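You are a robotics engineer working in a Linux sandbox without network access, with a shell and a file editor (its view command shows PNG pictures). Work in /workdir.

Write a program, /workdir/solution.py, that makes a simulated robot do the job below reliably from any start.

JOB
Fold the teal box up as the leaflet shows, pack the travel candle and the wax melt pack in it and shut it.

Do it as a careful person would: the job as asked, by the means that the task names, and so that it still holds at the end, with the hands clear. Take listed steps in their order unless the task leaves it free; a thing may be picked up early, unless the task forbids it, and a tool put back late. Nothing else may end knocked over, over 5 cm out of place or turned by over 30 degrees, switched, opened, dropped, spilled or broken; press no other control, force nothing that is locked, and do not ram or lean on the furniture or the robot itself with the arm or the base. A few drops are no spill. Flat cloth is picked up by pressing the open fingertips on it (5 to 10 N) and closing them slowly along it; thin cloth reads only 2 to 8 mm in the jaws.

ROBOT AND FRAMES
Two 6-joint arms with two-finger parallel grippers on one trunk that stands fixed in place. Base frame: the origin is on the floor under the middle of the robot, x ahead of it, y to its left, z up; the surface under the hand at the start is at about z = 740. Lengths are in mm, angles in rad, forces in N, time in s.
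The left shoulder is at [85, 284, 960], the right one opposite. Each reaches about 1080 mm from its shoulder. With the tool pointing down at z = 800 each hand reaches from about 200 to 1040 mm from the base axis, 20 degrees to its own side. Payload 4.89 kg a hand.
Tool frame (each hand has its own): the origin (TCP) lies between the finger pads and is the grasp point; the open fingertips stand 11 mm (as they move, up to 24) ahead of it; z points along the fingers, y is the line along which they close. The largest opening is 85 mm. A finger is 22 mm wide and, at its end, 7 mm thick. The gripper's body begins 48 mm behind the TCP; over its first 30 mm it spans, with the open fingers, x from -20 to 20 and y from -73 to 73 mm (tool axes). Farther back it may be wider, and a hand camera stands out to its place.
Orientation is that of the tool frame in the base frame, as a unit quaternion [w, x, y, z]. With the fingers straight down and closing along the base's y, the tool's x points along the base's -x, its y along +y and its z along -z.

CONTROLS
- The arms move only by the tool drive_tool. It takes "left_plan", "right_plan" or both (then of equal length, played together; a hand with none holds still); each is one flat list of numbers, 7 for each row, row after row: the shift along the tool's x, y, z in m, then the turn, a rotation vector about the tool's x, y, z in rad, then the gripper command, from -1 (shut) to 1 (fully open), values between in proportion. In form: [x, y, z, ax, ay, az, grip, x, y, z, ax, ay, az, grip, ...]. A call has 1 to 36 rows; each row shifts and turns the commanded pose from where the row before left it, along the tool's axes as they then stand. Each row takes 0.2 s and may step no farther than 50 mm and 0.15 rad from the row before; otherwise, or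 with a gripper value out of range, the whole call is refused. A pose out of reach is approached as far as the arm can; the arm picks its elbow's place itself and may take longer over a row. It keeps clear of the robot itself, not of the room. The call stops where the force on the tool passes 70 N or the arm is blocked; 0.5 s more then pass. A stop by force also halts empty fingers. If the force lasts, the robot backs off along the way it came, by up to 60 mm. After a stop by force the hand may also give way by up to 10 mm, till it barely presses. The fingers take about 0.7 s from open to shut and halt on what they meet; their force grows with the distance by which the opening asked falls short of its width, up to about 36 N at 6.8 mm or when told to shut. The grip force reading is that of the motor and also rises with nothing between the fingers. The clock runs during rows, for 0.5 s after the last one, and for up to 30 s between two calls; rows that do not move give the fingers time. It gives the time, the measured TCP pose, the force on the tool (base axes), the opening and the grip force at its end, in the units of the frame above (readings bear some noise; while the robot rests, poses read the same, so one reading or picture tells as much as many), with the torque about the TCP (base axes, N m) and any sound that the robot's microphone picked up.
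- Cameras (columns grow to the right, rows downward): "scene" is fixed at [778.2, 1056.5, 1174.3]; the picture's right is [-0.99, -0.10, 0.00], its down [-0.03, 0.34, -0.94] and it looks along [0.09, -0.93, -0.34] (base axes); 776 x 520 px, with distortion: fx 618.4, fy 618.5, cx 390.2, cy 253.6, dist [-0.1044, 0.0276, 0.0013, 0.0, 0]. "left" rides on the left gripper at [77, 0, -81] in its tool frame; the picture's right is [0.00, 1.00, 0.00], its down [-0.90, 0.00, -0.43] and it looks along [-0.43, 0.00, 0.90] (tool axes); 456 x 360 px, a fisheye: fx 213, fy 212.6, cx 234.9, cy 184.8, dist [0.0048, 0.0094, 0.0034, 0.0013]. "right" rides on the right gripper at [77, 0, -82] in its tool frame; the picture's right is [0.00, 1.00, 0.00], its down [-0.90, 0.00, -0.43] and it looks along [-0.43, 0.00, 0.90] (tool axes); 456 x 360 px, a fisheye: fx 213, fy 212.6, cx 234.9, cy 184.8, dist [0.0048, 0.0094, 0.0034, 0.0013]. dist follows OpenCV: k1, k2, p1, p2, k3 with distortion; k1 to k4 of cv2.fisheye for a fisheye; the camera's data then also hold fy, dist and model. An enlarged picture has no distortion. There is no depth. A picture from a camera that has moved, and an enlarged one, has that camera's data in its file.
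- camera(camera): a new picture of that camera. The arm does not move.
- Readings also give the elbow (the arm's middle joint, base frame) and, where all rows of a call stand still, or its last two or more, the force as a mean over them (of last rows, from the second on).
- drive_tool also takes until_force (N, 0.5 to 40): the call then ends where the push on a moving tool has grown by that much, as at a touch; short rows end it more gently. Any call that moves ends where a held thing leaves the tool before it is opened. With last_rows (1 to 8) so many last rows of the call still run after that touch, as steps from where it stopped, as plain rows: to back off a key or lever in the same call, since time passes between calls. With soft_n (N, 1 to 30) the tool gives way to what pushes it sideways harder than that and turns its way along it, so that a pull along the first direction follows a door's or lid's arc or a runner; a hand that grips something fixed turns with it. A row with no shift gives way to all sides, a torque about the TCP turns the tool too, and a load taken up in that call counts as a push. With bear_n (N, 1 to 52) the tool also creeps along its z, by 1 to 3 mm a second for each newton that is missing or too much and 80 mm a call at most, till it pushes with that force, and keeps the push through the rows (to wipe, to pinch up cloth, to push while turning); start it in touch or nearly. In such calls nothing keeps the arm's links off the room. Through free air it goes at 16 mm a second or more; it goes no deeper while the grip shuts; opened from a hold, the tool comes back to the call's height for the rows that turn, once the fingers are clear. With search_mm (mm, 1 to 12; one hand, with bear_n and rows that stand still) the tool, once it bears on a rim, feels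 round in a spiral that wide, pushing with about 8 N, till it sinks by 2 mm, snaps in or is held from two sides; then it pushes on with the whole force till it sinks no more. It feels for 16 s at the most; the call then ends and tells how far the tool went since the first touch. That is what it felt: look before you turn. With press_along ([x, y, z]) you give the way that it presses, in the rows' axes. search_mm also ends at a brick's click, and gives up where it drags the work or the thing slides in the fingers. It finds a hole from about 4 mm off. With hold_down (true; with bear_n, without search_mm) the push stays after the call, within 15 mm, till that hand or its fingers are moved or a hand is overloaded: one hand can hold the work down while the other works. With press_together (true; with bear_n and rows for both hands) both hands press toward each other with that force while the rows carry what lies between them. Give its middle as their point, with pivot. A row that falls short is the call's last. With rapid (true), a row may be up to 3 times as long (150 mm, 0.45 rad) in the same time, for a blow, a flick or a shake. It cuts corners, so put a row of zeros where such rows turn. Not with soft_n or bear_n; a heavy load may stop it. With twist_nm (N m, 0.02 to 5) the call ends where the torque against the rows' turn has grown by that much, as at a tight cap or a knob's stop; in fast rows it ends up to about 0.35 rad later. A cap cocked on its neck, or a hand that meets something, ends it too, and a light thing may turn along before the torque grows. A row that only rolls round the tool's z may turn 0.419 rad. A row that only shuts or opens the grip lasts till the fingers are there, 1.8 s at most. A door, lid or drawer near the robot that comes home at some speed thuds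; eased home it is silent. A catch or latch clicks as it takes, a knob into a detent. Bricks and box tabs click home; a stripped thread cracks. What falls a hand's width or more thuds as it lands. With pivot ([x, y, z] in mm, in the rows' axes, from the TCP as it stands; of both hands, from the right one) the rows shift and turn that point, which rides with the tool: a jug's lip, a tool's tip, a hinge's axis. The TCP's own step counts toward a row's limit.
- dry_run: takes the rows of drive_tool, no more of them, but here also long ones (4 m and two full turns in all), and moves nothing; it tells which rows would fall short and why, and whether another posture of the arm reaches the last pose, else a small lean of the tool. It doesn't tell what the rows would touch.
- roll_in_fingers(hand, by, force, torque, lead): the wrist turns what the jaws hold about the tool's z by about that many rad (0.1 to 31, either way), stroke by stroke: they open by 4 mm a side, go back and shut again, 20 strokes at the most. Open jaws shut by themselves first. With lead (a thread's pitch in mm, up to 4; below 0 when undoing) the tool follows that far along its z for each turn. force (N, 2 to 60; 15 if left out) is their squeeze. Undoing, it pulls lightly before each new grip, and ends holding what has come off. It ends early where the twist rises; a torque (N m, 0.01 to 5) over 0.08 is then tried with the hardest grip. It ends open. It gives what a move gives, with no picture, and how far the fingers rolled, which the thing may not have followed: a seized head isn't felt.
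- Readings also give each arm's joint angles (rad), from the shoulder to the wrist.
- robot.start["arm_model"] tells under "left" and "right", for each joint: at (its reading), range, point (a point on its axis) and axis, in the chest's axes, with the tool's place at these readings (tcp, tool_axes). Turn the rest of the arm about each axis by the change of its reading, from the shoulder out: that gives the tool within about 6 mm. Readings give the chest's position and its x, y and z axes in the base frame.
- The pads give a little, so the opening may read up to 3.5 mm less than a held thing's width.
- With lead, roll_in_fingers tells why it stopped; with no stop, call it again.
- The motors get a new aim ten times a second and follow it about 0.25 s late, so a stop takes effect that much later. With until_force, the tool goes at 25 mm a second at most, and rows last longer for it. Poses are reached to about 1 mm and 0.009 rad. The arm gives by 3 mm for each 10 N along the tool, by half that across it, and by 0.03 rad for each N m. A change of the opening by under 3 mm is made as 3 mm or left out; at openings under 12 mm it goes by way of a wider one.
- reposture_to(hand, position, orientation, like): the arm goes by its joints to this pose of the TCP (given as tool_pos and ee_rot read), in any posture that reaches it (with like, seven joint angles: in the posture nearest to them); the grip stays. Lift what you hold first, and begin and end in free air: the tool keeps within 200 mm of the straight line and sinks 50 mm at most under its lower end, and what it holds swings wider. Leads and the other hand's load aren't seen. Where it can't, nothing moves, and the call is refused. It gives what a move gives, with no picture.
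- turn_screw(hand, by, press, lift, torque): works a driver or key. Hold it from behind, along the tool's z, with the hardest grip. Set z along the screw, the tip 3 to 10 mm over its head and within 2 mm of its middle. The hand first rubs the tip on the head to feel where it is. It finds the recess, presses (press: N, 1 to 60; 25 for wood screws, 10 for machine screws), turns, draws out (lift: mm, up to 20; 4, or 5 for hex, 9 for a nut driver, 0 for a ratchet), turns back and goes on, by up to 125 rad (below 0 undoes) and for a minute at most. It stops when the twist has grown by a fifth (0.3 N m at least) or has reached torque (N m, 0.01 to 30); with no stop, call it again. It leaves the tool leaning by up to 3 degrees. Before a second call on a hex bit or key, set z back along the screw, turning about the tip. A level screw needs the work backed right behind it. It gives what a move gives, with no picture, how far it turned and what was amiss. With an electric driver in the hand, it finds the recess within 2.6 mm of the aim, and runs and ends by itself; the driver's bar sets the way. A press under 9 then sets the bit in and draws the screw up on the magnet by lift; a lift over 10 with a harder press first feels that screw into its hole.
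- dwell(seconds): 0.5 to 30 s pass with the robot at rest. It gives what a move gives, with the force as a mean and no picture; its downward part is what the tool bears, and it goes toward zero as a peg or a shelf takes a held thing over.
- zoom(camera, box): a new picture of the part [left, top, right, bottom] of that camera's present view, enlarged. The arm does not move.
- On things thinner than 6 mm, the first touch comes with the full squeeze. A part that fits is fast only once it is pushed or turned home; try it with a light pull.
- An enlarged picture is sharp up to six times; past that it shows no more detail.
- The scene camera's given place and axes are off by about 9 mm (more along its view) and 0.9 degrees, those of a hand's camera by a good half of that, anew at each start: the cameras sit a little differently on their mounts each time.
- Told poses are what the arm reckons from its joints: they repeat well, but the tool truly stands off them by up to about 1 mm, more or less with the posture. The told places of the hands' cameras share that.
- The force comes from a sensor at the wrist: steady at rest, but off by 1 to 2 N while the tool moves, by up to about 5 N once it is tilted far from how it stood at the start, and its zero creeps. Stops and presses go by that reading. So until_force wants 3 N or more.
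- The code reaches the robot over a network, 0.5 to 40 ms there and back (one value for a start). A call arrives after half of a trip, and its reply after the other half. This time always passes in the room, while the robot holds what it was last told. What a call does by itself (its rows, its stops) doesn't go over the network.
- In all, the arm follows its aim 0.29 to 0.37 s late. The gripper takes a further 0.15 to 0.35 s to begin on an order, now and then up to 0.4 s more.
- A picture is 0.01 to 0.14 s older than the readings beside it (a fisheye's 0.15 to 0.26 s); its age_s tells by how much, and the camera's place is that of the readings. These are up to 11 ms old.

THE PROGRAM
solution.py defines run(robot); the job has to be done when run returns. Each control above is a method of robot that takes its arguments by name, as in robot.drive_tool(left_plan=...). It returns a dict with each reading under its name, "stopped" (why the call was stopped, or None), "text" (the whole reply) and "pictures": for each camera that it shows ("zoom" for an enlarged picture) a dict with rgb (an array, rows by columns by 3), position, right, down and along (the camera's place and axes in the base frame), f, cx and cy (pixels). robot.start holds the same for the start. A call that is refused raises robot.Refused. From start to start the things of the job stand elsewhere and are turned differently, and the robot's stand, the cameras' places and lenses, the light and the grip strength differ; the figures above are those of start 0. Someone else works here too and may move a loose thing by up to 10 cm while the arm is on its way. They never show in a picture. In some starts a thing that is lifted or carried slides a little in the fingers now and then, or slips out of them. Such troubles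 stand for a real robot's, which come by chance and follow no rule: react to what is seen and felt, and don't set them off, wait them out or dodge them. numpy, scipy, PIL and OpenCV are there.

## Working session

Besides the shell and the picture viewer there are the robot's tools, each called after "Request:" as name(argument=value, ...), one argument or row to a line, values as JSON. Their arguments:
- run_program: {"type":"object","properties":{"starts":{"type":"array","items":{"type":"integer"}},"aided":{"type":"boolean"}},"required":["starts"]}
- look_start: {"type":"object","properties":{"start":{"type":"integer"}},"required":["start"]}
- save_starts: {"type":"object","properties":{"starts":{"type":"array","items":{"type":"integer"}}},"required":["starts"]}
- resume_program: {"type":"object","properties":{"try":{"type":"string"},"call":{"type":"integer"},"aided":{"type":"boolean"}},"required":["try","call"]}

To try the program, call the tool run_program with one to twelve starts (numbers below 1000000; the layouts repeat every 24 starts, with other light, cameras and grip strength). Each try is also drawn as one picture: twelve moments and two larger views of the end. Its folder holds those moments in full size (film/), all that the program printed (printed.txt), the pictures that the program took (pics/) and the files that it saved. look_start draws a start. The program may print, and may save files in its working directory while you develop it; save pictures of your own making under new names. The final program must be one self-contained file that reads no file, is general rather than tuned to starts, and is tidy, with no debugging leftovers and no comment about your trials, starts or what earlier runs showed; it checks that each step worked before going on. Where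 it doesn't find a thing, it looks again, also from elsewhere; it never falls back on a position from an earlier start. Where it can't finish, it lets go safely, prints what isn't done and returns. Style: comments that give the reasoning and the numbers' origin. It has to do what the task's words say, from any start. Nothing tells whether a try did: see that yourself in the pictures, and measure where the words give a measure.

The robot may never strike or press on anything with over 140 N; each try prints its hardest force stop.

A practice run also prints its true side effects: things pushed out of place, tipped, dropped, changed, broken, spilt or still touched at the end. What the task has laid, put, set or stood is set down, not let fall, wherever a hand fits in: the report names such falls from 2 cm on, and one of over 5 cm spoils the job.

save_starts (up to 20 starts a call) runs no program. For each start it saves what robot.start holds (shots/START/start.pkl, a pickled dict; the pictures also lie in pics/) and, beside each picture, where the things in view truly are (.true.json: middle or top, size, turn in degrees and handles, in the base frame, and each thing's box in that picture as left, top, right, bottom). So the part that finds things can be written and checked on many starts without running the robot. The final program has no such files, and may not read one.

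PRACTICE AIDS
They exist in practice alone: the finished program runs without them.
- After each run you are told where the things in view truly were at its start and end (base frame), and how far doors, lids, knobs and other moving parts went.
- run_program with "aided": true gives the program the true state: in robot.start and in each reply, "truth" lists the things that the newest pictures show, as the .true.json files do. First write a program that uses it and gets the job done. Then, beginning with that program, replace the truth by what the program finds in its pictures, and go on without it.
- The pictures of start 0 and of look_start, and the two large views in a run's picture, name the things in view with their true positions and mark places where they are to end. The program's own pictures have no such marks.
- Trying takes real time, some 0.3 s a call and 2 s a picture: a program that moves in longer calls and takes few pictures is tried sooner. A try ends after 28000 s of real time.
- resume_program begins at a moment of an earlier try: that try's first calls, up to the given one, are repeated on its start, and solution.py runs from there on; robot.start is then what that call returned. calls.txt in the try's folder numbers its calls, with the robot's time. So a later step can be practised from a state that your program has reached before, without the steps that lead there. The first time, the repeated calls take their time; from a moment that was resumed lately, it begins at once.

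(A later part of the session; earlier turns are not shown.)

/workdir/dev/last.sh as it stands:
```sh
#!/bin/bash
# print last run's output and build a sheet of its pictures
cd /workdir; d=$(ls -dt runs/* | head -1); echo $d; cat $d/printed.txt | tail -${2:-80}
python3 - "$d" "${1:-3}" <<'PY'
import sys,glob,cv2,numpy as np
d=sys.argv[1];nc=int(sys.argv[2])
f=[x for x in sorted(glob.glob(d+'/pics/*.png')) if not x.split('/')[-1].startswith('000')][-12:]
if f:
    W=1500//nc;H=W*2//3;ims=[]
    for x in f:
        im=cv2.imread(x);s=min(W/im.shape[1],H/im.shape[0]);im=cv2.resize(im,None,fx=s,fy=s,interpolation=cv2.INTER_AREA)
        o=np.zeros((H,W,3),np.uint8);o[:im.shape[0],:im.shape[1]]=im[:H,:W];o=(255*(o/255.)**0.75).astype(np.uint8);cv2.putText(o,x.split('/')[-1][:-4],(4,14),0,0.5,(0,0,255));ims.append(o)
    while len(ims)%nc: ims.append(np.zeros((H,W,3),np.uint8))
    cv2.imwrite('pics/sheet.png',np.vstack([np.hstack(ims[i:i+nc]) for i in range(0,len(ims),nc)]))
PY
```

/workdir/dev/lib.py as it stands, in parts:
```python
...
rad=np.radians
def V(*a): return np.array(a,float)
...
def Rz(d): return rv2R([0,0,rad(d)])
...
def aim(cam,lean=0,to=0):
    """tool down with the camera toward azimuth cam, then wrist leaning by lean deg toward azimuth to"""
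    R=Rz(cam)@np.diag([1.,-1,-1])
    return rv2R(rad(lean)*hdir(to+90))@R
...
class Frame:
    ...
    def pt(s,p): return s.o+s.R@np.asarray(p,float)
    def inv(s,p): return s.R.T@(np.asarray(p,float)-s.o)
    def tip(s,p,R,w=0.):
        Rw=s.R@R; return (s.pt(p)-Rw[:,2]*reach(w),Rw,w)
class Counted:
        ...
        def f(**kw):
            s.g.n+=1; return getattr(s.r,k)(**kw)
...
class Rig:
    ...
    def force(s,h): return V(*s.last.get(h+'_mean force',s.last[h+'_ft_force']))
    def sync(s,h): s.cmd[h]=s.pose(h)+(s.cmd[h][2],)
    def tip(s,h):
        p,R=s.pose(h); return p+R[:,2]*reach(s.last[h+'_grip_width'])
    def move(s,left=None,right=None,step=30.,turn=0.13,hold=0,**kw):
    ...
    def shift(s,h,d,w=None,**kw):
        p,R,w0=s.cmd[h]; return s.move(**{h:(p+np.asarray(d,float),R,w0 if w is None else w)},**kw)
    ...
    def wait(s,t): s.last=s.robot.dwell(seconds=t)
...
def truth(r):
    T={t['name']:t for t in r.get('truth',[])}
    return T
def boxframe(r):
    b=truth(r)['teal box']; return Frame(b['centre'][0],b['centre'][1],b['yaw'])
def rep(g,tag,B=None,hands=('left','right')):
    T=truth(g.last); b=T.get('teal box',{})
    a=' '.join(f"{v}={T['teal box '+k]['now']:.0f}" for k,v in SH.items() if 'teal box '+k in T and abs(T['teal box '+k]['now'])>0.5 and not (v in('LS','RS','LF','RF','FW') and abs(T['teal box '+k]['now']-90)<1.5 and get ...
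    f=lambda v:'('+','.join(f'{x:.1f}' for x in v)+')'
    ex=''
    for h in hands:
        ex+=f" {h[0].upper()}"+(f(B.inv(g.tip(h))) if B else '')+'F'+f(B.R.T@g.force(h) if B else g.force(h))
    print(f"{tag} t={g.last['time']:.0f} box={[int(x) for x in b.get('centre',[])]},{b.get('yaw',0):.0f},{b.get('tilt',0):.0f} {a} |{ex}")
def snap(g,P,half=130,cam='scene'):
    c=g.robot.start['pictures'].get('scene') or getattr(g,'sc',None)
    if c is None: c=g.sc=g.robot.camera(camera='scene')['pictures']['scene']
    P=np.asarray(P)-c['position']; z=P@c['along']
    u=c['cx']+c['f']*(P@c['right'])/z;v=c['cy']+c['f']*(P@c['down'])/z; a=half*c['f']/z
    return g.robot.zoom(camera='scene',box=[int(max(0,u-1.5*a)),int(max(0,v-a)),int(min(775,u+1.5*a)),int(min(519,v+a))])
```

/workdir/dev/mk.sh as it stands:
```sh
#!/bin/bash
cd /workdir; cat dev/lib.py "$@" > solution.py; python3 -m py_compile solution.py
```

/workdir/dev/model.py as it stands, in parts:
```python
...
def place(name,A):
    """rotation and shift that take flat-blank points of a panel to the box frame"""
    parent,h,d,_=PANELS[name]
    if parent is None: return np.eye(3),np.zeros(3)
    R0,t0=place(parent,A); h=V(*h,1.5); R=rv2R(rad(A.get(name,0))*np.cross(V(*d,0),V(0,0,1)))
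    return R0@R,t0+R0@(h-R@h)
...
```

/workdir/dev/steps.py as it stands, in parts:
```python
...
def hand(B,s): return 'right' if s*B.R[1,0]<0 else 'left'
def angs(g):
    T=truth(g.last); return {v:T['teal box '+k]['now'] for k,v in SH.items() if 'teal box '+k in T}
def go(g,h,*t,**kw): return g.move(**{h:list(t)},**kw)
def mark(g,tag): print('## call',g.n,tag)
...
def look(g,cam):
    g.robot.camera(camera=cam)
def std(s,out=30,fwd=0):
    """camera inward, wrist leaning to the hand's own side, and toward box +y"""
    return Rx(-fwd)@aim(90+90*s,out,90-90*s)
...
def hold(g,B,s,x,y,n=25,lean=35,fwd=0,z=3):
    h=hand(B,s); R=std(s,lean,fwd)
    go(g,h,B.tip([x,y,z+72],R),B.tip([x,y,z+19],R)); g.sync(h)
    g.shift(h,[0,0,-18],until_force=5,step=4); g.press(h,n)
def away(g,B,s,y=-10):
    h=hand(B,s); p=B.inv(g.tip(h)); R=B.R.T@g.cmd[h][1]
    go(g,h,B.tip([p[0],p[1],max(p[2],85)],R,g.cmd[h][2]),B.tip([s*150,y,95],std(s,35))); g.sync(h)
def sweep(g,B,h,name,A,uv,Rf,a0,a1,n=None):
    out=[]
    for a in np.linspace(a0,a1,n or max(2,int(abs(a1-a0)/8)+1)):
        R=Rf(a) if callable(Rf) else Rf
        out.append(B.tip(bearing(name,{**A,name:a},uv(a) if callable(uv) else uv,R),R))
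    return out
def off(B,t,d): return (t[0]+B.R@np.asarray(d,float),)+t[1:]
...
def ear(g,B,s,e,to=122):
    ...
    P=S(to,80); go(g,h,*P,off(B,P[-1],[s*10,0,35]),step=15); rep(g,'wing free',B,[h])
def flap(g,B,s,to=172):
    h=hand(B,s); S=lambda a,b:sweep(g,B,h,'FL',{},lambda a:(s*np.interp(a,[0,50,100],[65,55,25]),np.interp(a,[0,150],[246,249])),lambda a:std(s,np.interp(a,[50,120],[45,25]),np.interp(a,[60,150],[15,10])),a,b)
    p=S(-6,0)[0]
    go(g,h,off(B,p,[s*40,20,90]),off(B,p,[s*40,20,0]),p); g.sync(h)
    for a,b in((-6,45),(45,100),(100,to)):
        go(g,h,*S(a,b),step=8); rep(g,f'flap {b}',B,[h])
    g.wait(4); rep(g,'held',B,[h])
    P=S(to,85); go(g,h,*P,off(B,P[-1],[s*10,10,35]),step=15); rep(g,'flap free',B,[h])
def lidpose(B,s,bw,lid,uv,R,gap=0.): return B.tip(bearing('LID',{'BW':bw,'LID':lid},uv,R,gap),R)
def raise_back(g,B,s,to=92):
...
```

Request:
resume_program(
  try="029_start15",
  call=140,
  aided=true,
)

```text
start 15: the program ran to its end; ended at 455 s after 58 calls; force stops 0; side effects: gift post roll is still touched; gift post flap is still touched; picture: runs/031_start15/film.png
truly, at the start (base frame, mm): teal box middle [735.0, -130.0, 741.0], turned -105.0 degrees; travel candle middle [817.0, 123.0, 754.0], turned 78.0 degrees; teal box inside top [737.0, -131.0, 743.0], turned -105.0 degrees; wax melt pack middle [739.0, -315.0, 751.0], turned -130.0 degrees; teal box right side middle [709.0, -229.0, 741.0], turned to 0.0 degrees (shut 90.0, open 0.0); teal box right front ear middle [625.0, -207.0, 741.0], turned to -0.0 degrees (shut 90.0, open 0.0); teal box right back ear middle [790.0, -250.0, 741.0], turned to 0.0 degrees (shut 90.0, open 0.0); teal box front wall middle [653.0, -109.0, 741.0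], turned to -0.0 degrees (shut 90.0, open 0.0); teal box wall top middle [630.0, -103.0, 741.0], turned to -0.0 degrees (shut 90.0, open 0.0); teal box right lid wing middle [873.0, -262.0, 741.0], turned to 0.0 degrees (shut 90.0, open 0.0); teal box inner wall middle [607.0, -97.0, 741.0], turned to 0.0 degrees (shut 90.0, open 0.0); teal box back wall middle [817.0, -152.0, 741.0], turned to -0.0 degrees (shut 90.0, open 0.0); teal box lid middle [894.0, -173.0, 741.0], turned to -0.0 degrees (shut 90.0, open 0.0); teal box left front ear middle [678.0, -10.0, 741.0], turned to -0.0 degrees (shut 90.0, open 0.0); teal box left side middle [761.0, -32.0, 741.0], turned to 0.0 degrees (shut 90.0, open 0.0); teal box left back ear middle [842.0, -54.0, 741.0], turned to 0.0 degrees (shut 90.0, open 0.0)
truly, at the end (base frame, mm): teal box middle [690.0, 12.0, 742.0], turned 95.0 degrees; travel candle middle [817.0, 123.0, 754.0], turned 78.0 degrees; teal box inside top [688.0, 11.0, 743.0], turned 95.0 degrees; wax melt pack middle [739.0, -315.0, 751.0], turned -130.0 degrees; teal box wall top middle [750.0, 17.0, 783.0], turned to 84.7 degrees (shut 90.0, open 0.0); teal box lid flap middle [741.0, 16.0, 771.0], turned to 99.5 degrees (shut 90.0, open 0.0); teal box front wall middle [754.0, 17.0, 762.0], turned to 89.3 degrees (shut 90.0, open 0.0); teal box inner wall middle [747.0, 16.0, 763.0], turned to 94.2 degrees (shut 90.0, open 0.0); teal box left lid wing middle [694.0, -65.0, 770.0], turned to 92.9 degrees (shut 90.0, open 0.0); teal box left side middle [696.0, -70.0, 762.0], turned to 90.0 degrees (shut 90.0, open 0.0); teal box lid middle [684.0, 11.0, 785.0], turned to 88.2 degrees (shut 90.0, open 0.0); teal box right lid wing middle [681.0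, 89.0, 770.0], turned to 88.7 degrees (shut 90.0, open 0.0); teal box right side middle [683.0, 93.0, 762.0], turned to 90.0 degrees (shut 90.0, open 0.0); teal box left back ear middle [634.0, -51.0, 762.0], turned to 90.0 degrees (shut 90.0, open 0.0); teal box right back ear middle [624.0, 65.0, 762.0], turned to 90.0 degrees (shut 90.0, open 0.0); teal box back wall middle [626.0, 6.0, 762.0], turned to 89.8 degrees (shut 90.0, open 0.0)
truly, parts that move: teal box right side turns from 90 (shut) to 0 (open) degrees: 0 at the start, 0 to 90.3 on the way, 90 at the end; teal box right front ear turns from 90 (shut) to 0 (open) degrees: -0 at the start, -0 to 89.5 on the way, 89.5 at the end; teal box right back ear turns from 90 (shut) to 0 (open) degrees: 0 at the start, 0 to 161.1 on the way, 90 at the end; teal box front wall turns from 90 (shut) to 0 (open) degrees: -0 at the start, -0 to 90.6 on the way, 89.3 at the end; teal box wall top turns from 90 (shut) to 0 (open) degrees: -0 at the start, -0 to 84.7 on the way, 84.7 at the end; teal box right lid wing turns from 90 (shut) to 0 (open) degrees: 0 at the start, 0 to 88.7 on the way, 88.7 at the end; teal box inner wall turns from 90 (shut) to 0 (open) degrees: 0 at the start, 0 to 100.4 on the way, 94.2 at the end; teal box back wall turns from 90 (shut) to 0 (open) degrees: -0 at the start, -0.2 to 90.8 on the way, 89.8 at the end
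 BW=49 LID=11 RW=89 FL=100 | L(63.8,153.1,100.9)F(0.6,1.2,-3.3)
back 92 t=409 box=[686, 10, 741],97,0 LB=93 RB=92 WT=83 IW=96 BW=84 LID=10 RW=89 FL=100 | L(60.8,74.5,132.8)F(-0.2,1.4,-2.6)
held t=412 box=[687, 10, 741],97,0 LB=93 RB=92 WT=83 IW=96 BW=84 LID=9 RW=89 FL=100 | L(60.8,74.7,132.9)F(-0.1,1.3,-2.3)
back free t=416 box=[687, 10, 741],97,0 LB=93 RB=92 WT=83 IW=96 BW=41 LID=1 LW=93 RW=89 FL=100 | L(128.0,193.9,62.4)F(-0.9,0.2,-2.1)
## call 33 raised
hold t=424 box=[686, 10, 744],97,2 LB=93 RB=92 WT=83 IW=96 BW=41 LID=1 LW=93 RW=89 FL=100 | L(128.4,194.4,62.2)F(-1.0,0.5,-2.1) R(-45.1,-62.5,49.1)F(0.6,0.1,16.6)
shut (90, 0) t=429 box=[683, 4, 747],101,5 LB=93 RB=92 WT=83 IW=96 BW=83 LID=6 LW=93 RW=89 FL=100 | L(44.8,80.0,141.7)F(0.5,1.5,-2.0)
shut (90, 30) t=432 box=[683, 5, 748],101,6 LB=93 RB=92 WT=83 IW=96 BW=91 LID=27 LW=93 RW=89 FL=100 | L(30.5,23.7,134.1)F(0.2,1.8,-1.6)
shut (90, 50) t=433 box=[682, 5, 747],101,5 LB=93 RB=92 WT=84 IW=96 BW=91 LID=50 LW=93 RW=89 FL=100 | L(20.3,-5.8,113.9)F(0.3,2.0,-1.1)
shut (88, 65) t=435 box=[684, 6, 745],99,3 LB=93 RB=92 WT=84 IW=95 BW=91 LID=59 LW=93 RW=89 FL=100 | L(16.2,-17.6,100.3)F(3.4,7.6,9.4)
shut (86, 75) t=436 box=[685, 8, 743],98,1 LB=93 RB=92 WT=84 IW=95 BW=91 LID=70 LW=93 RW=89 FL=106 | L(15.0,-24.0,83.1)F(0.3,1.3,0.3)
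shut (86, 82) t=438 box=[686, 8, 743],98,1 LB=93 RB=92 WT=84 IW=95 BW=91 LID=76 LW=93 RW=89 FL=116 | L(15.2,-28.4,72.0)F(-0.2,3.1,2.5)
shut (88, 87) t=439 box=[690, 11, 741],95,0 LB=89 RB=90 WT=85 IW=94 BW=88 LID=87 LW=93 RW=89 FL=101 | L(14.7,-33.8,58.2)F(0.1,-0.1,-0.6)
shut (90, 90) t=441 box=[690, 11, 742],95,0 LB=90 RB=90 WT=85 IW=94 BW=91 LID=89 LW=93 RW=89 FL=100 | L(15.3,-36.0,49.6)F(-0.3,0.6,-0.5)
shut (90, 92) t=442 box=[690, 11, 741],95,0 LB=90 RB=90 WT=85 IW=94 BW=91 LID=91 LW=93 RW=89 FL=100 | L(14.5,-35.8,46.3)F(0.7,0.5,-0.5)
held t=447 box=[690, 11, 741],95,0 LB=90 RB=90 WT=85 IW=94 BW=91 LID=91 LW=93 RW=89 FL=100 | L(14.5,-35.8,46.2)F(0.6,0.2,-0.6) R(-46.1,-62.8,48.8)F(-0.9,-1.7,20.1)
up10 t=448 box=[690, 12, 742],95,0 LB=90 RB=90 WT=85 IW=94 BW=90 LID=88 LW=93 RW=89 FL=100 | L(14.6,-35.8,55.7)F(-0.0,0.8,-2.3) R(-46.1,-62.9,48.8)F(-0.4,-1.8,19.9)
up10 t=451 box=[690, 12, 742],95,0 LB=90 RB=90 WT=85 IW=94 BW=90 LID=88 LW=93 RW=89 FL=100 | L(14.7,-35.8,55.7)F(0.1,0.6,-2.5) R(-46.0,-62.8,48.8)F(-0.7,-1.7,20.2)
up t=455 box=[690, 12, 742],95,0 LB=90 RB=90 WT=85 IW=94 BW=90 LID=88 LW=93 RW=89 FL=100 | L(15.5,-36.0,116.5)F(0.0,0.3,-2.5) R(-46.0,-62.8,48.8)F(-0.5,-1.8,20.1)
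```

```bash
cd /workdir; dev/last.sh 3 60 | head -16 | cut -c1-210
```

```text
runs/031_start15
ear 165 t=351 box=[685, 10, 741],97,0 LB=163 RB=72 WT=78 IW=100 LW=93 | R(-56.2,29.2,19.6)F(0.0,1.0,1.1)
held t=355 box=[685, 10, 741],97,0 LB=162 RB=72 WT=78 IW=100 LW=93 | R(-56.0,29.8,20.1)F(0.1,1.2,0.9)
ear free t=359 box=[685, 10, 741],97,0 LB=93 RB=72 WT=78 IW=100 LW=93 | R(-59.9,93.2,69.5)F(0.6,-0.9,2.4)
ear 165 t=378 box=[685, 10, 741],97,0 LB=93 RB=161 WT=78 IW=100 RW=89 | L(55.5,28.6,20.1)F(-0.1,1.2,-0.4)
held t=381 box=[685, 10, 741],97,0 LB=93 RB=161 WT=78 IW=100 RW=89 | L(55.5,28.6,20.1)F(-0.0,0.9,-0.3)
ear free t=386 box=[685, 10, 741],97,0 LB=93 RB=92 WT=78 IW=100 RW=89 | L(60.4,93.2,69.2)F(0.0,0.3,-1.3)
## call 20 ears
back 30 t=403 box=[686, 10, 742],97,0 LB=93 RB=92 WT=83 IW=96 BW=18 RW=89 FL=100 | L(72.1,191.6,41.6)F(2.1,-0.2,-3.8)
back 60 t=406 box=[686, 10, 741],97,0 LB=93 RB=92 WT=83 IW=96 BW=49 LID=11 RW=89 FL=100 | L(63.8,153.1,100.9)F(0.6,1.2,-3.3)
back 92 t=409 box=[686, 10, 741],97,0 LB=93 RB=92 WT=83 IW=96 BW=84 LID=10 RW=89 FL=100 | L(60.8,74.5,132.8)F(-0.2,1.4,-2.6)
held t=412 box=[687, 10, 741],97,0 LB=93 RB=92 WT=83 IW=96 BW=84 LID=9 RW=89 FL=100 | L(60.8,74.7,132.9)F(-0.1,1.3,-2.3)
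back free t=416 box=[687, 10, 741],97,0 LB=93 RB=92 WT=83 IW=96 BW=41 LID=1 LW=93 RW=89 FL=100 | L(128.0,193.9,62.4)F(-0.9,0.2,-2.1)
## call 33 raised
hold t=424 box=[686, 10, 744],97,2 LB=93 RB=92 WT=83 IW=96 BW=41 LID=1 LW=93 RW=89 FL=100 | L(128.4,194.4,62.2)F(-1.0,0.5,-2.1) R(-45.1,-62.5,49.1)F(0.6,0.1,16.6)
shut (90, 0) t=429 box=[683, 4, 747],101,5 LB=93 RB=92 WT=83 IW=96 BW=83 LID=6 LW=93 RW=89 FL=100 | L(44.8,80.0,141.7)F(0.5,1.5,-2.0)
```

View /workdir/pics/sheet.png

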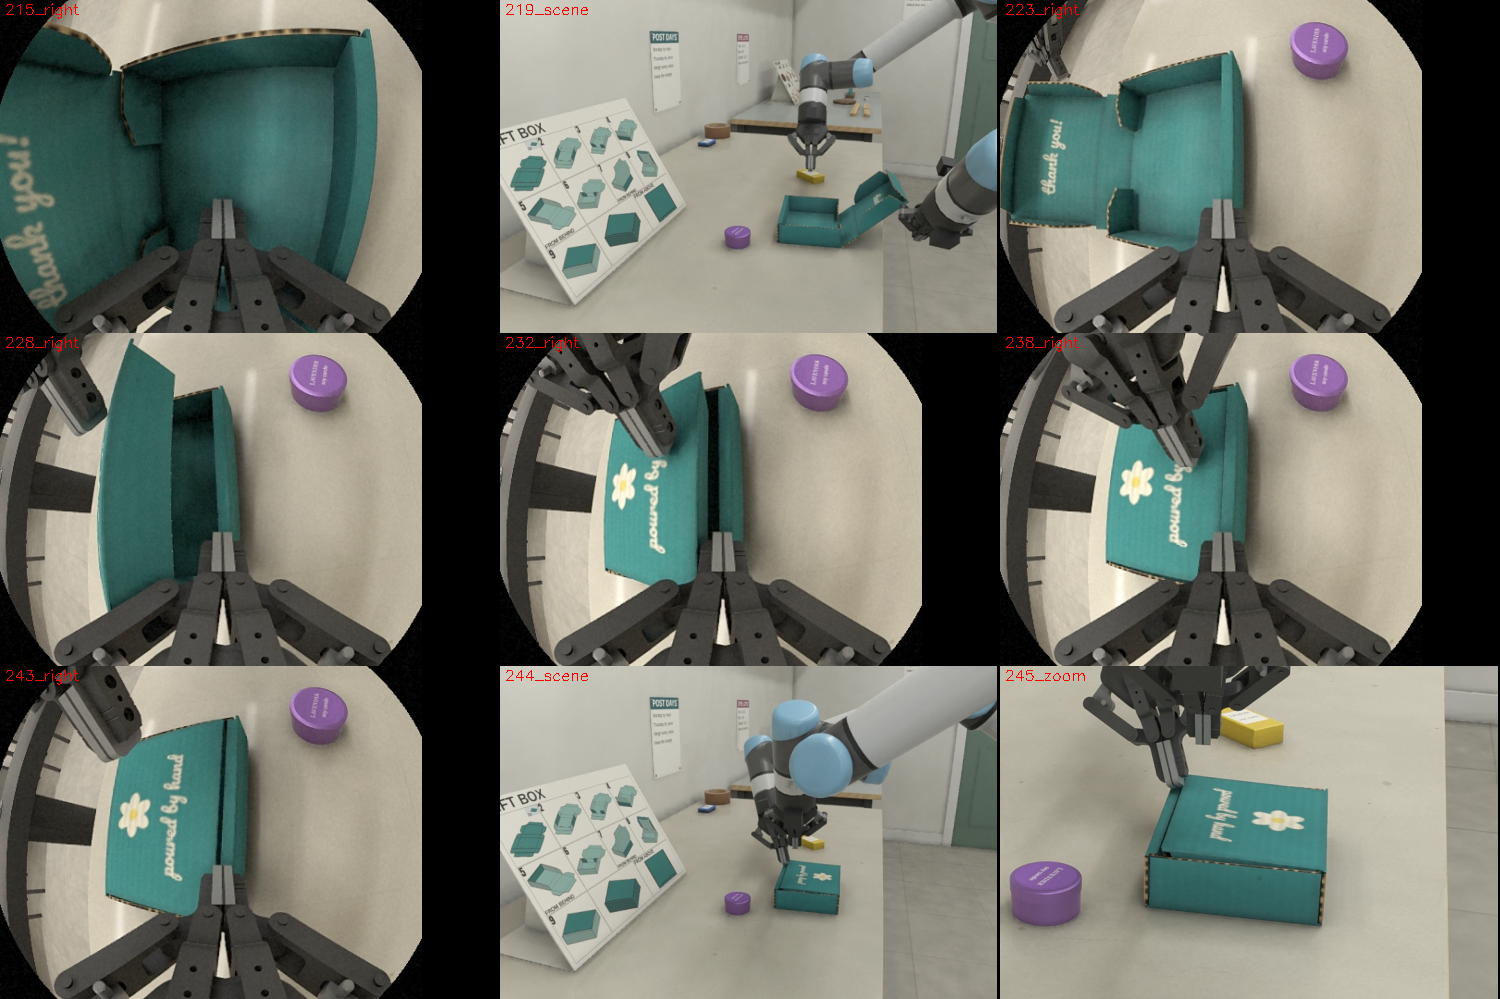

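```bash
cd /workdir
cat > dev/e9.py <<'E'
def run(robot):
    g=Rig(robot); g.quiet=1; B=boxframe(g.last)
    g.shift('right',[30,-20,60]); rep(g,'free',B); g.wait(10); look(g,'right'); rep(g,'free',B); g.wait(30); look(g,'right'); rep(g,'free',B)
    g.sync('left'); g.shift('left',[0,0,-60]); g.shift('left',[0,0,-30],until_force=10,step=3); rep(g,'pressed',B); print(g.last['text'][:300]); g.wait(3); g.shift('left',[0,0,40],step=5); g.wait(5); rep(g,'free',B); snap(g,B.pt([0,0,30]))
E
dev/mk.sh dev/model.py dev/steps.py dev/e9.py; tail -1 runs/031_start15/calls.txt
```

```text
198 455.3 s zoom
```

Request:
resume_program(
  try="031_start15",
  call=198,
  aided=true,
)

```text
start 15: the program ran to its end; ended at 513 s after 12 calls; force stops 0; side effects: none; picture: runs/032_start15/film.png
truly, at the start (base frame, mm): teal box middle [735.0, -130.0, 741.0], turned -105.0 degrees; travel candle middle [817.0, 123.0, 754.0], turned 78.0 degrees; teal box inside top [737.0, -131.0, 743.0], turned -105.0 degrees; wax melt pack middle [739.0, -315.0, 751.0], turned -130.0 degrees; teal box right side middle [709.0, -229.0, 741.0], turned to 0.0 degrees (shut 90.0, open 0.0); teal box right front ear middle [625.0, -207.0, 741.0], turned to -0.0 degrees (shut 90.0, open 0.0); teal box right back ear middle [790.0, -250.0, 741.0], turned to 0.0 degrees (shut 90.0, open 0.0); teal box front wall middle [653.0, -109.0, 741.0], turned to -0.0 degrees (shut 90.0, open 0.0); teal box wall top middle [630.0, -103.0, 741.0], turned to -0.0 degrees (shut 90.0, open 0.0); teal box right lid wing middle [873.0, -262.0, 741.0], turned to 0.0 degrees (shut 90.0, open 0.0); teal box inner wall middle [607.0, -97.0, 741.0], turned to 0.0 degrees (shut 90.0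, open 0.0); teal box back wall middle [817.0, -152.0, 741.0], turned to -0.0 degrees (shut 90.0, open 0.0); teal box lid middle [894.0, -173.0, 741.0], turned to -0.0 degrees (shut 90.0, open 0.0); teal box left front ear middle [678.0, -10.0, 741.0], turned to -0.0 degrees (shut 90.0, open 0.0); teal box left side middle [761.0, -32.0, 741.0], turned to 0.0 degrees (shut 90.0, open 0.0); teal box left back ear middle [842.0, -54.0, 741.0], turned to 0.0 degrees (shut 90.0, open 0.0)
truly, at the end (base frame, mm): teal box middle [689.0, 11.0, 741.0], turned 95.0 degrees; travel candle middle [817.0, 123.0, 754.0], turned 78.0 degrees; teal box inside top [688.0, 11.0, 743.0], turned 95.0 degrees; wax melt pack middle [739.0, -315.0, 751.0], turned -130.0 degrees; teal box wall top middle [750.0, 16.0, 783.0], turned to 84.7 degrees (shut 90.0, open 0.0); teal box inner wall middle [746.0, 16.0, 763.0], turned to 94.2 degrees (shut 90.0, open 0.0); teal box front wall middle [754.0, 17.0, 762.0], turned to 89.3 degrees (shut 90.0, open 0.0); teal box right side middle [683.0, 93.0, 762.0], turned to 90.0 degrees (shut 90.0, open 0.0); teal box lid flap middle [642.0, 8.0, 882.0], turned to 99.5 degrees (shut 90.0, open 0.0); teal box right lid wing middle [623.0, 84.0, 830.0], turned to 88.7 degrees (shut 90.0, open 0.0); teal box lid middle [614.0, 5.0, 831.0], turned to 52.8 degrees (shut 90.0, open 0.0); teal box right back ear middle [624.0, 64.0, 762.0], turned to 89.1 degrees (shut 90.0, open 0.0); teal box left side middle [696.0, -70.0, 762.0], turned to 90.0 degrees (shut 90.0, open 0.0); teal box back wall middle [613.0, 5.0, 758.0], turned to 50.8 degrees (shut 90.0, open 0.0); teal box left lid wing middle [635.0, -69.0, 830.0], turned to 92.9 degrees (shut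 90.0, open 0.0); teal box left back ear middle [633.0, -51.0, 762.0], turned to 89.0 degrees (shut 90.0, open 0.0)
truly, parts that move: teal box right side turns from 90 (shut) to 0 (open) degrees: 0 at the start, 0 to 90.3 on the way, 90 at the end; teal box right front ear turns from 90 (shut) to 0 (open) degrees: -0 at the start, -0 to 90 on the way, 89.5 at the end; teal box right back ear turns from 90 (shut) to 0 (open) degrees: 0 at the start, 0 to 161.1 on the way, 89.1 at the end; teal box front wall turns from 90 (shut) to 0 (open) degrees: -0 at the start, -0 to 90.6 on the way, 89.3 at the end; teal box wall top turns from 90 (shut) to 0 (open) degrees: -0 at the start, -0 to 84.7 on the way, 84.7 at the end; teal box right lid wing turns from 90 (shut) to 0 (open) degrees: 0 at the start, 0 to 88.7 on the way, 88.7 at the end; teal box inner wall turns from 90 (shut) to 0 (open) degrees: 0 at the start, 0 to 100.4 on the way, 94.2 at the end; teal box back wall turns from 90 (shut) to 0 (open) degrees: -0 at the start, -0.2 to 84.1 on the way, 50.8 at the end
free t=457 box=[689, 11, 741],95,0 RB=89 WT=85 IW=94 LID=53 LW=93 RW=89 FL=100 | L(14.8,-31.9,116.2)F(-0.2,0.2,-2.4) R(-67.3,-86.4,100.9)F(0.7,-0.2,4.4)
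free t=467 box=[689, 11, 741],95,0 RB=89 WT=85 IW=94 LID=53 LW=93 RW=89 FL=100 | L(14.8,-31.8,116.2)F(-0.2,0.3,-2.5) R(-67.2,-86.5,101.1)F(0.9,-0.3,4.2)
free t=498 box=[689, 11, 741],95,0 RB=89 WT=85 IW=94 BW=51 LID=53 LW=93 RW=89 FL=100 | L(14.8,-31.8,116.2)F(-0.3,0.3,-2.4) R(-67.2,-86.5,101.1)F(0.9,-0.3,4.2)
pressed t=502 box=[689, 11, 741],95,0 LB=89 RB=89 WT=85 IW=94 BW=51 LID=53 RW=89 FL=100 | L(14.7,-31.4,26.2)F(0.1,-0.1,-1.5) R(-67.1,-86.6,101.1)F(1.1,-0.1,4.1)
time: 501.5
left_tool_pos: [718.5, 41.3, 787.1]
left_ee_rot: [0.171, 0.722, -0.642, 0.194]
left_ft_force: [0.1, 0.1, -1.5]
left_ft_torque: [-0.12, -0.01, -0.02]
left_grip_width: 0.0
left_finger_force: 29.2
left_joint angles: [0.187, 0.799, 0.0, 1.555, 2.529, 1.073, 1.92]
left_elbow: [358.0, 356.0, 1
free t=513 box=[689, 11, 741],95,0 RB=89 WT=85 IW=94 BW=51 LID=53 LW=93 RW=89 FL=100 | L(14.7,-31.3,65.3)F(-0.4,0.5,-2.6) R(-67.1,-86.6,101.1)F(1.0,-0.3,4.1)
```

```bash
cd /workdir
sed -n '118,134p' runs/029_start15/calls.txt
python3 - <<'E'
s=open('/workdir/dev/steps.py').read()
a=s.index('def flap('); b=s.index('def lidpose')
s=s[:a]+'''def flap(g,B,s,to=105):
    h=hand(B,s); S=lambda a,b:sweep(g,B,h,'FL',{},lambda a:(s*np.interp(a,[0,50],[62,54]),249),lambda a:std(s,45,15),a,b)
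    p=S(-6,0)[0]
    go(g,h,off(B,p,[s*40,20,90]),off(B,p,[s*40,20,0]),p); g.sync(h)
    for a,b in((-6,45),(45,to)):
        go(g,h,*S(a,b),step=8); rep(g,f'flap {b}',B,[h])
    g.wait(3); rep(g,'held',B,[h])
    P=S(to,40); go(g,h,*P,off(B,P[-1],[s*30,10,35]),step=15); rep(g,'flap free',B,[h])
'''+s[b:]
s+='''
def carry(g,h,B,G,R,c=(0,0,0)):
    p=[0,-60.6,18]; c=V(*c); P=[]
    go(g,h,B.tip([0,-60.6,90],R,35),B.tip(p,R,35)); g.sync(h); go(g,h,B.tip(p,R,0),hold=3); g.sync(h); rep(g,'pinched',B,[h])
    for t in np.linspace(0,1,13):
        yaw=B.yaw+t*(G.yaw-B.yaw); o=B.pt(c)+t*(G.pt(c)-B.pt(c))-Rz(yaw)@c
        P.append(Frame(o[0],o[1],yaw).tip(p,R,0))
    go(g,h,*P); rep(g,'turned',G,[h]); go(g,h,G.tip(p,R,35),hold=3); go(g,h,G.tip([0,-60.6,120],R,35))
def pack(g,B,h,name,width,cam0,cam1,xy,z):
    W=Frame(0,0,0); c=truth(g.last)[name]['centre']; w=width+20
    go(g,h,W.tip([c[0],c[1],130],aim(cam0),w)); g.sync(h); go(g,h,W.tip([c[0],c[1],z],aim(cam0),width+20)); f0=g.force(h)
    t=g.cmd[h]; go(g,h,(t[0],t[1],width-6),hold=4); print('width',g.last[h+'_grip_width'])
    g.shift(h,[0,0,110]); g.wait(1); print('weight',g.force(h)-f0); zz=t[0][2]
    p=B.pt([*xy,0]); go(g,h,(V(p[0],p[1],zz+110),aim(cam1),width-6),(V(p[0],p[1],zz+8),aim(cam1),width-6)); g.sync(h)
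    g.shift(h,[0,0,-10],until_force=5,step=3); g.shift(h,[0,0,1]); g.shift(h,[0,0,0],w=width+8,hold=3); g.shift(h,[0,0,120]); print(B.inv(truth(g.last)[name]['centre']))
'''
open('/workdir/dev/steps.py','w').write(s)
E
cat > dev/e10.py <<'E'
def run(robot):
    g=Rig(robot); g.quiet=1; B=boxframe(g.last)
    flap(g,B,1); away(g,B,1,180); away(g,B,-1,140); B=boxframe(g.last)
    for s in(-1,1):
        away(g,B,s,60); hold(g,B,-s,-s*25,0,15); ear(g,B,s,1,160); away(g,B,s,60)
        if s<0: away(g,B,-s,60)
    away(g,B,-1); B=boxframe(g.last)
    away(g,B,1,195); hold(g,B,-1,-10,10,25,15,-25); raise_back(g,B,1,100); away(g,B,-1); g.shift('right',[0,-150,0]); B=boxframe(g.last); mark(g,'raised')
    go(g,'left',B.tip([170,170,200],std(1,20)),B.tip([60,-60,200],std(1,0))); 
    carry(g,'left',B,Frame(533+110,-30,0),std(1,0)); B=boxframe(g.last); mark(g,'B')
    pack(g,B,'left','travel candle',53,180,180,(30,4),8); g.shift('left',[-60,300,60])
    T=truth(g.last); print(T.keys())
    pack(g,B,'right','wax melt pack',42,-130-90,90,(-32,6),6); rep(g,'packed',B); look(g,'right'); mark(g,'packed')
E
dev/mk.sh dev/model.py dev/steps.py dev/e10.py
```

```text
118 276.9 s drive_tool
119 281.4 s dwell
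120 285.1 s drive_tool
121 287.4 s drive_tool
122 289.6 s drive_tool
123 292.7 s drive_tool
124 294.4 s drive_tool
125 296.1 s drive_tool
126 296.1 s camera
127 298.0 s drive_tool
128 303.1 s drive_tool
129 307.7 s dwell
130 311.5 s drive_tool
131 313.8 s drive_tool
132 317.2 s drive_tool
133 319.3 s drive_tool
134 322.6 s drive_tool
```

```bash
cd /workdir; python3 - <<'E'
s=open('/workdir/dev/steps.py').read()
s=s.replace("c=truth(g.last)[name]['centre']; w=width+20","c={'travel candle':(817,123),'wax melt pack':(739,-315)}[name]; w=width+20").replace("; print(B.inv(truth(g.last)[name]['centre']))","")
open('/workdir/dev/steps.py','w').write(s)
E
sed -i '/T=truth(g.last); print(T.keys())/d' dev/e10.py; dev/mk.sh dev/model.py dev/steps.py dev/e10.py
```

```text
(no output)
```

Request:
resume_program(
  try="029_start15",
  call=131,
  aided=true,
)

```text
start 15: the program ran to its end; ended at 471 s after 68 calls; force stops 0; side effects: none; picture: runs/033_start15/film.png
truly, at the start (base frame, mm): teal box middle [735.0, -130.0, 741.0], turned -105.0 degrees; travel candle middle [817.0, 123.0, 754.0], turned 78.0 degrees; teal box inside top [737.0, -131.0, 743.0], turned -105.0 degrees; wax melt pack middle [739.0, -315.0, 751.0], turned -130.0 degrees; teal box right side middle [709.0, -229.0, 741.0], turned to 0.0 degrees (shut 90.0, open 0.0); teal box right front ear middle [625.0, -207.0, 741.0], turned to -0.0 degrees (shut 90.0, open 0.0); teal box right back ear middle [790.0, -250.0, 741.0], turned to 0.0 degrees (shut 90.0, open 0.0); teal box front wall middle [653.0, -109.0, 741.0], turned to -0.0 degrees (shut 90.0, open 0.0); teal box wall top middle [630.0, -103.0, 741.0], turned to -0.0 degrees (shut 90.0, open 0.0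); teal box right lid wing middle [873.0, -262.0, 741.0], turned to 0.0 degrees (shut 90.0, open 0.0); teal box inner wall middle [607.0, -97.0, 741.0], turned to 0.0 degrees (shut 90.0, open 0.0); teal box back wall middle [817.0, -152.0, 741.0], turned to -0.0 degrees (shut 90.0, open 0.0); teal box lid middle [894.0, -173.0, 741.0], turned to -0.0 degrees (shut 90.0, open 0.0); teal box left front ear middle [678.0, -10.0, 741.0], turned to -0.0 degrees (shut 90.0, open 0.0); teal box left side middle [761.0, -32.0, 741.0], turned to 0.0 degrees (shut 90.0, open 0.0); teal box left back ear middle [842.0, -54.0, 741.0], turned to 0.0 degrees (shut 90.0, open 0.0)
truly, at the end (base frame, mm): teal box middle [643.0, -30.0, 741.0], turned 0.0 degrees; travel candle middle [674.0, -26.0, 757.0], turned 78.0 degrees; teal box inside top [642.0, -28.0, 743.0], turned 0.0 degrees; wax melt pack middle [609.0, -25.0, 754.0], turned -180.0 degrees; teal box wall top middle [643.0, -91.0, 783.0], turned to 81.2 degrees (shut 90.0, open 0.0); teal box left side middle [561.0, -30.0, 762.0], turned to 90.1 degrees (shut 90.0, open 0.0); teal box left back ear middle [584.0, 31.0, 762.0], turned to 88.4 degrees (shut 90.0, open 0.0); teal box inner wall middle [643.0, -87.0, 763.0], turned to 97.7 degrees (shut 90.0, open 0.0); teal box left lid wing middle [566.0, 97.0, 824.0], turned to 92.9 degrees (shut 90.0, open 0.0); teal box front wall middle [643.0, -94.0, 762.0], turned to 89.3 degrees (shut 90.0, open 0.0); teal box lid flap middle [642.0, 150.0, 869.0], turned to 40.2 degrees (shut 90.0, open 0.0); teal box back wall middle [642.0, 49.0, 756.0], turned to 43.8 degrees (shut 90.0, open 0.0); teal box lid middle [642.0, 106.0, 811.0], turned to 0.5 degrees (shut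 90.0, open 0.0); teal box right back ear middle [700.0, 32.0, 762.0], turned to 89.0 degrees (shut 90.0, open 0.0); teal box right front ear middle [699.0, -90.0, 762.0], turned to 89.5 degrees (shut 90.0, open 0.0); teal box right side middle [724.0, -29.0, 762.0], turned to 90.0 degrees (shut 90.0, open 0.0)
truly, parts that move: teal box right side turns from 90 (shut) to 0 (open) degrees: 0 at the start, 0 to 90.4 on the way, 90 at the end; teal box right front ear turns from 90 (shut) to 0 (open) degrees: -0 at the start, -0 to 89.5 on the way, 89.5 at the end; teal box right back ear turns from 90 (shut) to 0 (open) degrees: 0 at the start, -36.1 to 155.5 on the way, 89 at the end; teal box front wall turns from 90 (shut) to 0 (open) degrees: -0 at the start, -0 to 89.7 on the way, 89.3 at the end; teal box wall top turns from 90 (shut) to 0 (open) degrees: -0 at the start, -0 to 81.4 on the way, 81.2 at the end; teal box right lid wing turns from 90 (shut) to 0 (open) degrees: 0 at the start, 0 to 153.5 on the way, 88.7 at the end; teal box inner wall turns from 90 (shut) to 0 (open) degrees: 0 at the start, 0 to 102.9 on the way, 97.7 at the end; teal box back wall turns from 90 (shut) to 0 (open) degrees: -0 at the start, -0.1 to 90.6 on the way, 43.8 at the end
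flap 45 t=319 box=[685, 2, 742],91,0 LB=72 RB=73 WT=78 IW=100 LID=4 LW=93 RW=89 FL=15 | L(56.5,259.0,2.0)F(4.9,2.2,-8.4)
flap 105 t=322 box=[686, 2, 742],91,0 LB=72 RB=73 WT=78 IW=100 LW=93 RW=89 FL=94 | L(54.2,229.2,29.3)F(0.7,3.9,-3.6)
held t=325 box=[686, 2, 742],91,0 LB=72 RB=73 WT=78 IW=100 LW=93 RW=89 FL=94 | L(54.3,229.1,29.4)F(0.8,4.2,-3.4)
flap free t=329 box=[686, 1, 742],91,0 LB=72 RB=73 WT=78 IW=100 LW=93 RW=89 FL=40 | L(85.7,269.8,33.7)F(-0.9,0.1,-2.8)
ear 160 t=346 box=[686, 1, 741],91,0 LB=155 RB=73 WT=78 IW=100 LW=93 RW=89 | R(-52.0,32.6,19.6)F(0.3,1.1,1.2)
held t=350 box=[686, 1, 741],91,0 LB=154 RB=73 WT=78 IW=100 LW=93 RW=89 | R(-51.9,32.7,19.6)F(0.5,0.7,1.2)
ear free t=354 box=[686, 1, 741],91,0 LB=88 RB=73 WT=78 IW=100 LW=93 FL=40 | R(-59.8,93.7,69.3)F(1.3,1.1,1.1)
ear 160 t=370 box=[686, 2, 741],91,0 LB=88 RB=156 WT=78 IW=100 LW=93 RW=89 | L(52.5,32.1,19.3)F(-0.4,0.9,-0.5)
held t=374 box=[686, 2, 741],91,0 LB=88 RB=155 WT=78 IW=100 LW=93 RW=89 | L(52.3,32.0,19.3)F(-0.4,0.9,-0.5)
ear free t=378 box=[686, 2, 741],91,0 LB=88 RB=89 WT=78 IW=100 RW=89 FL=40 | L(60.0,92.8,69.3)F(0.2,0.1,-1.1)
back 30 t=395 box=[687, 1, 741],92,0 LB=88 RB=89 WT=81 IW=98 BW=19 LID=11 RW=89 FL=40 | L(70.9,191.9,42.3)F(2.1,0.7,-4.5)
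back 60 t=397 box=[687, 1, 741],92,0 LB=88 RB=89 WT=81 IW=98 BW=50 LID=11 RW=89 FL=40 | L(62.6,153.0,101.6)F(0.4,1.3,-3.3)
back 100 t=400 box=[687, 1, 741],92,0 LB=90 RB=90 WT=81 IW=98 BW=91 LID=12 RW=89 FL=40 | L(59.2,56.1,133.8)F(-0.3,2.1,-2.6)
held t=404 box=[687, 1, 741],92,0 LB=90 RB=90 WT=81 IW=98 BW=91 LID=12 RW=89 FL=40 | L(59.3,56.1,133.8)F(-0.5,1.7,-1.9)
back free t=408 box=[687, 1, 741],92,0 LB=88 RB=89 WT=81 IW=98 BW=45 LID=1 LW=93 RW=89 | L(127.5,193.0,63.7)F(-0.8,0.1,-2.4)
## call 40 raised
pinched t=420 box=[687, 1, 742],92,0 LB=88 RB=89 WT=81 IW=99 BW=45 LID=1 LW=93 RW=89 | L(-0.4,-60.7,18.0)F(0.2,0.4,-0.1)
turned t=426 box=[643, -29, 742],0,0 LB=88 RB=89 WT=81 IW=99 BW=44 LID=1 LW=93 RW=89 | L(0.1,-60.5,17.8)F(-0.7,1.5,3.5)
## call 46 B
width 52.0
weight [ 0.07  0.02 -1.53]
width 41.6
weight [ 0.6  -0.72 -0.29]
packed t=471 box=[643, -30, 741],0,0 LB=88 RB=89 WT=81 IW=98 BW=44 LW=93 FL=40 | L(-31.7,303.8,188.6)F(-0.2,0.0,-0.2) R(-33.1,5.2,127.7)F(0.2,-0.2,-0.4)
## call 68 packed
```

```bash
cd /workdir
cat >> dev/steps.py <<'E'
def closer(B,gam,w=55.,zr=36.,push=0.):
    """open jaws: rear tip on the back wall, front tip on the lid that stands gam over shut"""
    u=V(0,-np.cos(rad(gam)),np.sin(rad(gam))); o=V(0,64,42.8)+1.5*V(0,u[2],-u[1]); r=V(0,65.5-push,zr)
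    b=(o-r)@u; f=o+u*(-b+np.sqrt(b*b-(o-r)@(o-r)+w*w))
    return (f+r)/2,np.degrees(np.arctan2(f[2]-r[2],r[1]-f[1])),np.linalg.norm(f-o)
def shut(g,B,P='left',S='right',w=55.):
    cam=180 if P=='left' else 0
    RP=lambda be:aim(cam,be,90); RS=lambda le:aim(90,le,-90)
    def Sp(y,z,le=30,ws=30): return B.tip(V(0,y,z)-11*V(0,np.cos(rad(le)),np.sin(rad(le))),RS(le),ws)
    def Pc(gam,push=0.): p,be,_=closer(B,gam,w,push=push); return B.tip(p,RP(be),w)
    _,be,a=closer(B,45,w); half=w/2*V(0,np.cos(rad(be)),-np.sin(rad(be)))
    def Pl(gam):
        u=V(0,-np.cos(rad(gam)),np.sin(rad(gam))); n=V(0,u[2],-u[1])
        return B.tip(V(0,64,42.8)+a*u+n*(1.5+max(0,7*np.sin(rad(gam-be))))+half,RP(be),w)
    p0=B.tip(V(0,215,78)+half,RP(be),w)
    g.move(**{S:[Sp(-110,120,40),Sp(-80,36,40),Sp(-66,36,40)],P:[off(B,p0,[0,20,110]),off(B,p0,[0,20,0]),p0]}); rep(g,'ready',B); look(g,S)
    go(g,P,Pl(90),step=12); rep(g,'upright',B)
    for q in(75,60,45): go(g,P,Pl(q+7),Pl(q),step=6); rep(g,f'lid {q}',B)
    go(g,P,Pc(38,1),Pc(30,1),step=5); rep(g,'lid 30',B); look(g,S); mark(g,'half')
    def Fl(gam,phi,r=24):
        Rp,t=place('FL',{'BW':90,'LID':90-gam,'FL':phi}); q=t+Rp@V(0,223.2+r,0); return q[1],q[2]
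    f0=angs(g).get('FL',45)-10; y,z=Fl(30,f0)
    go(g,S,Sp(-110,45,40),Sp(-110,z+10),Sp(y,z+10),Sp(y,z),step=15); rep(g,'at flap',B)
    for a0,a1 in((f0,75),(75,105)):
        go(g,S,*[Sp(*Fl(30,t)) for t in np.linspace(a0,a1,5)],step=5); rep(g,f'tuck {a1}',B)
    look(g,S)
    for gam,(y,z) in((24,Fl(24,106)),(18,(-50,55)),(15,(-51,52.5)),(11,(-52.5,52.5))):
        g.move(**{P:Pc(gam),S:Sp(y,z)},step=3); rep(g,f'in {gam}',B)
    look(g,S); go(g,S,Sp(-80,58),step=5); rep(g,'tucker off',B)
    for gam in(5,0,-2): go(g,P,Pc(gam),step=3); rep(g,f'in {gam}',B)
    g.wait(3); look(g,S); g.move(**{P:[off(B,Pc(0),[0,8,8]),off(B,Pc(0),[0,60,120])],S:Sp(-140,140)},step=8); rep(g,'free',B)
    for i in range(3): g.wait(20); rep(g,'later',B,[])
    look(g,S); snap(g,B.pt([0,0,30]))
E
cat > dev/e11.py <<'E'
def run(robot):
    g=Rig(robot); g.quiet=1; B=Frame(643,-30,0)
    shut(g,B)
E
python3 - <<'E'
s=open('/workdir/dev/lib.py').read()
s=s.replace("and getattr(g,'quiet',0)))","and getattr(g,'quiet',0)) and not (v in('WT','IW') and getattr(g,'quiet',0)>1))")
open('/workdir/dev/lib.py','w').write(s)
E
sed -i 's/g.quiet=1/g.quiet=2/' dev/e11.py; dev/mk.sh dev/model.py dev/steps.py dev/e11.py; tail -1 runs/033_start15/calls.txt
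```

```text
199 470.8 s camera
```

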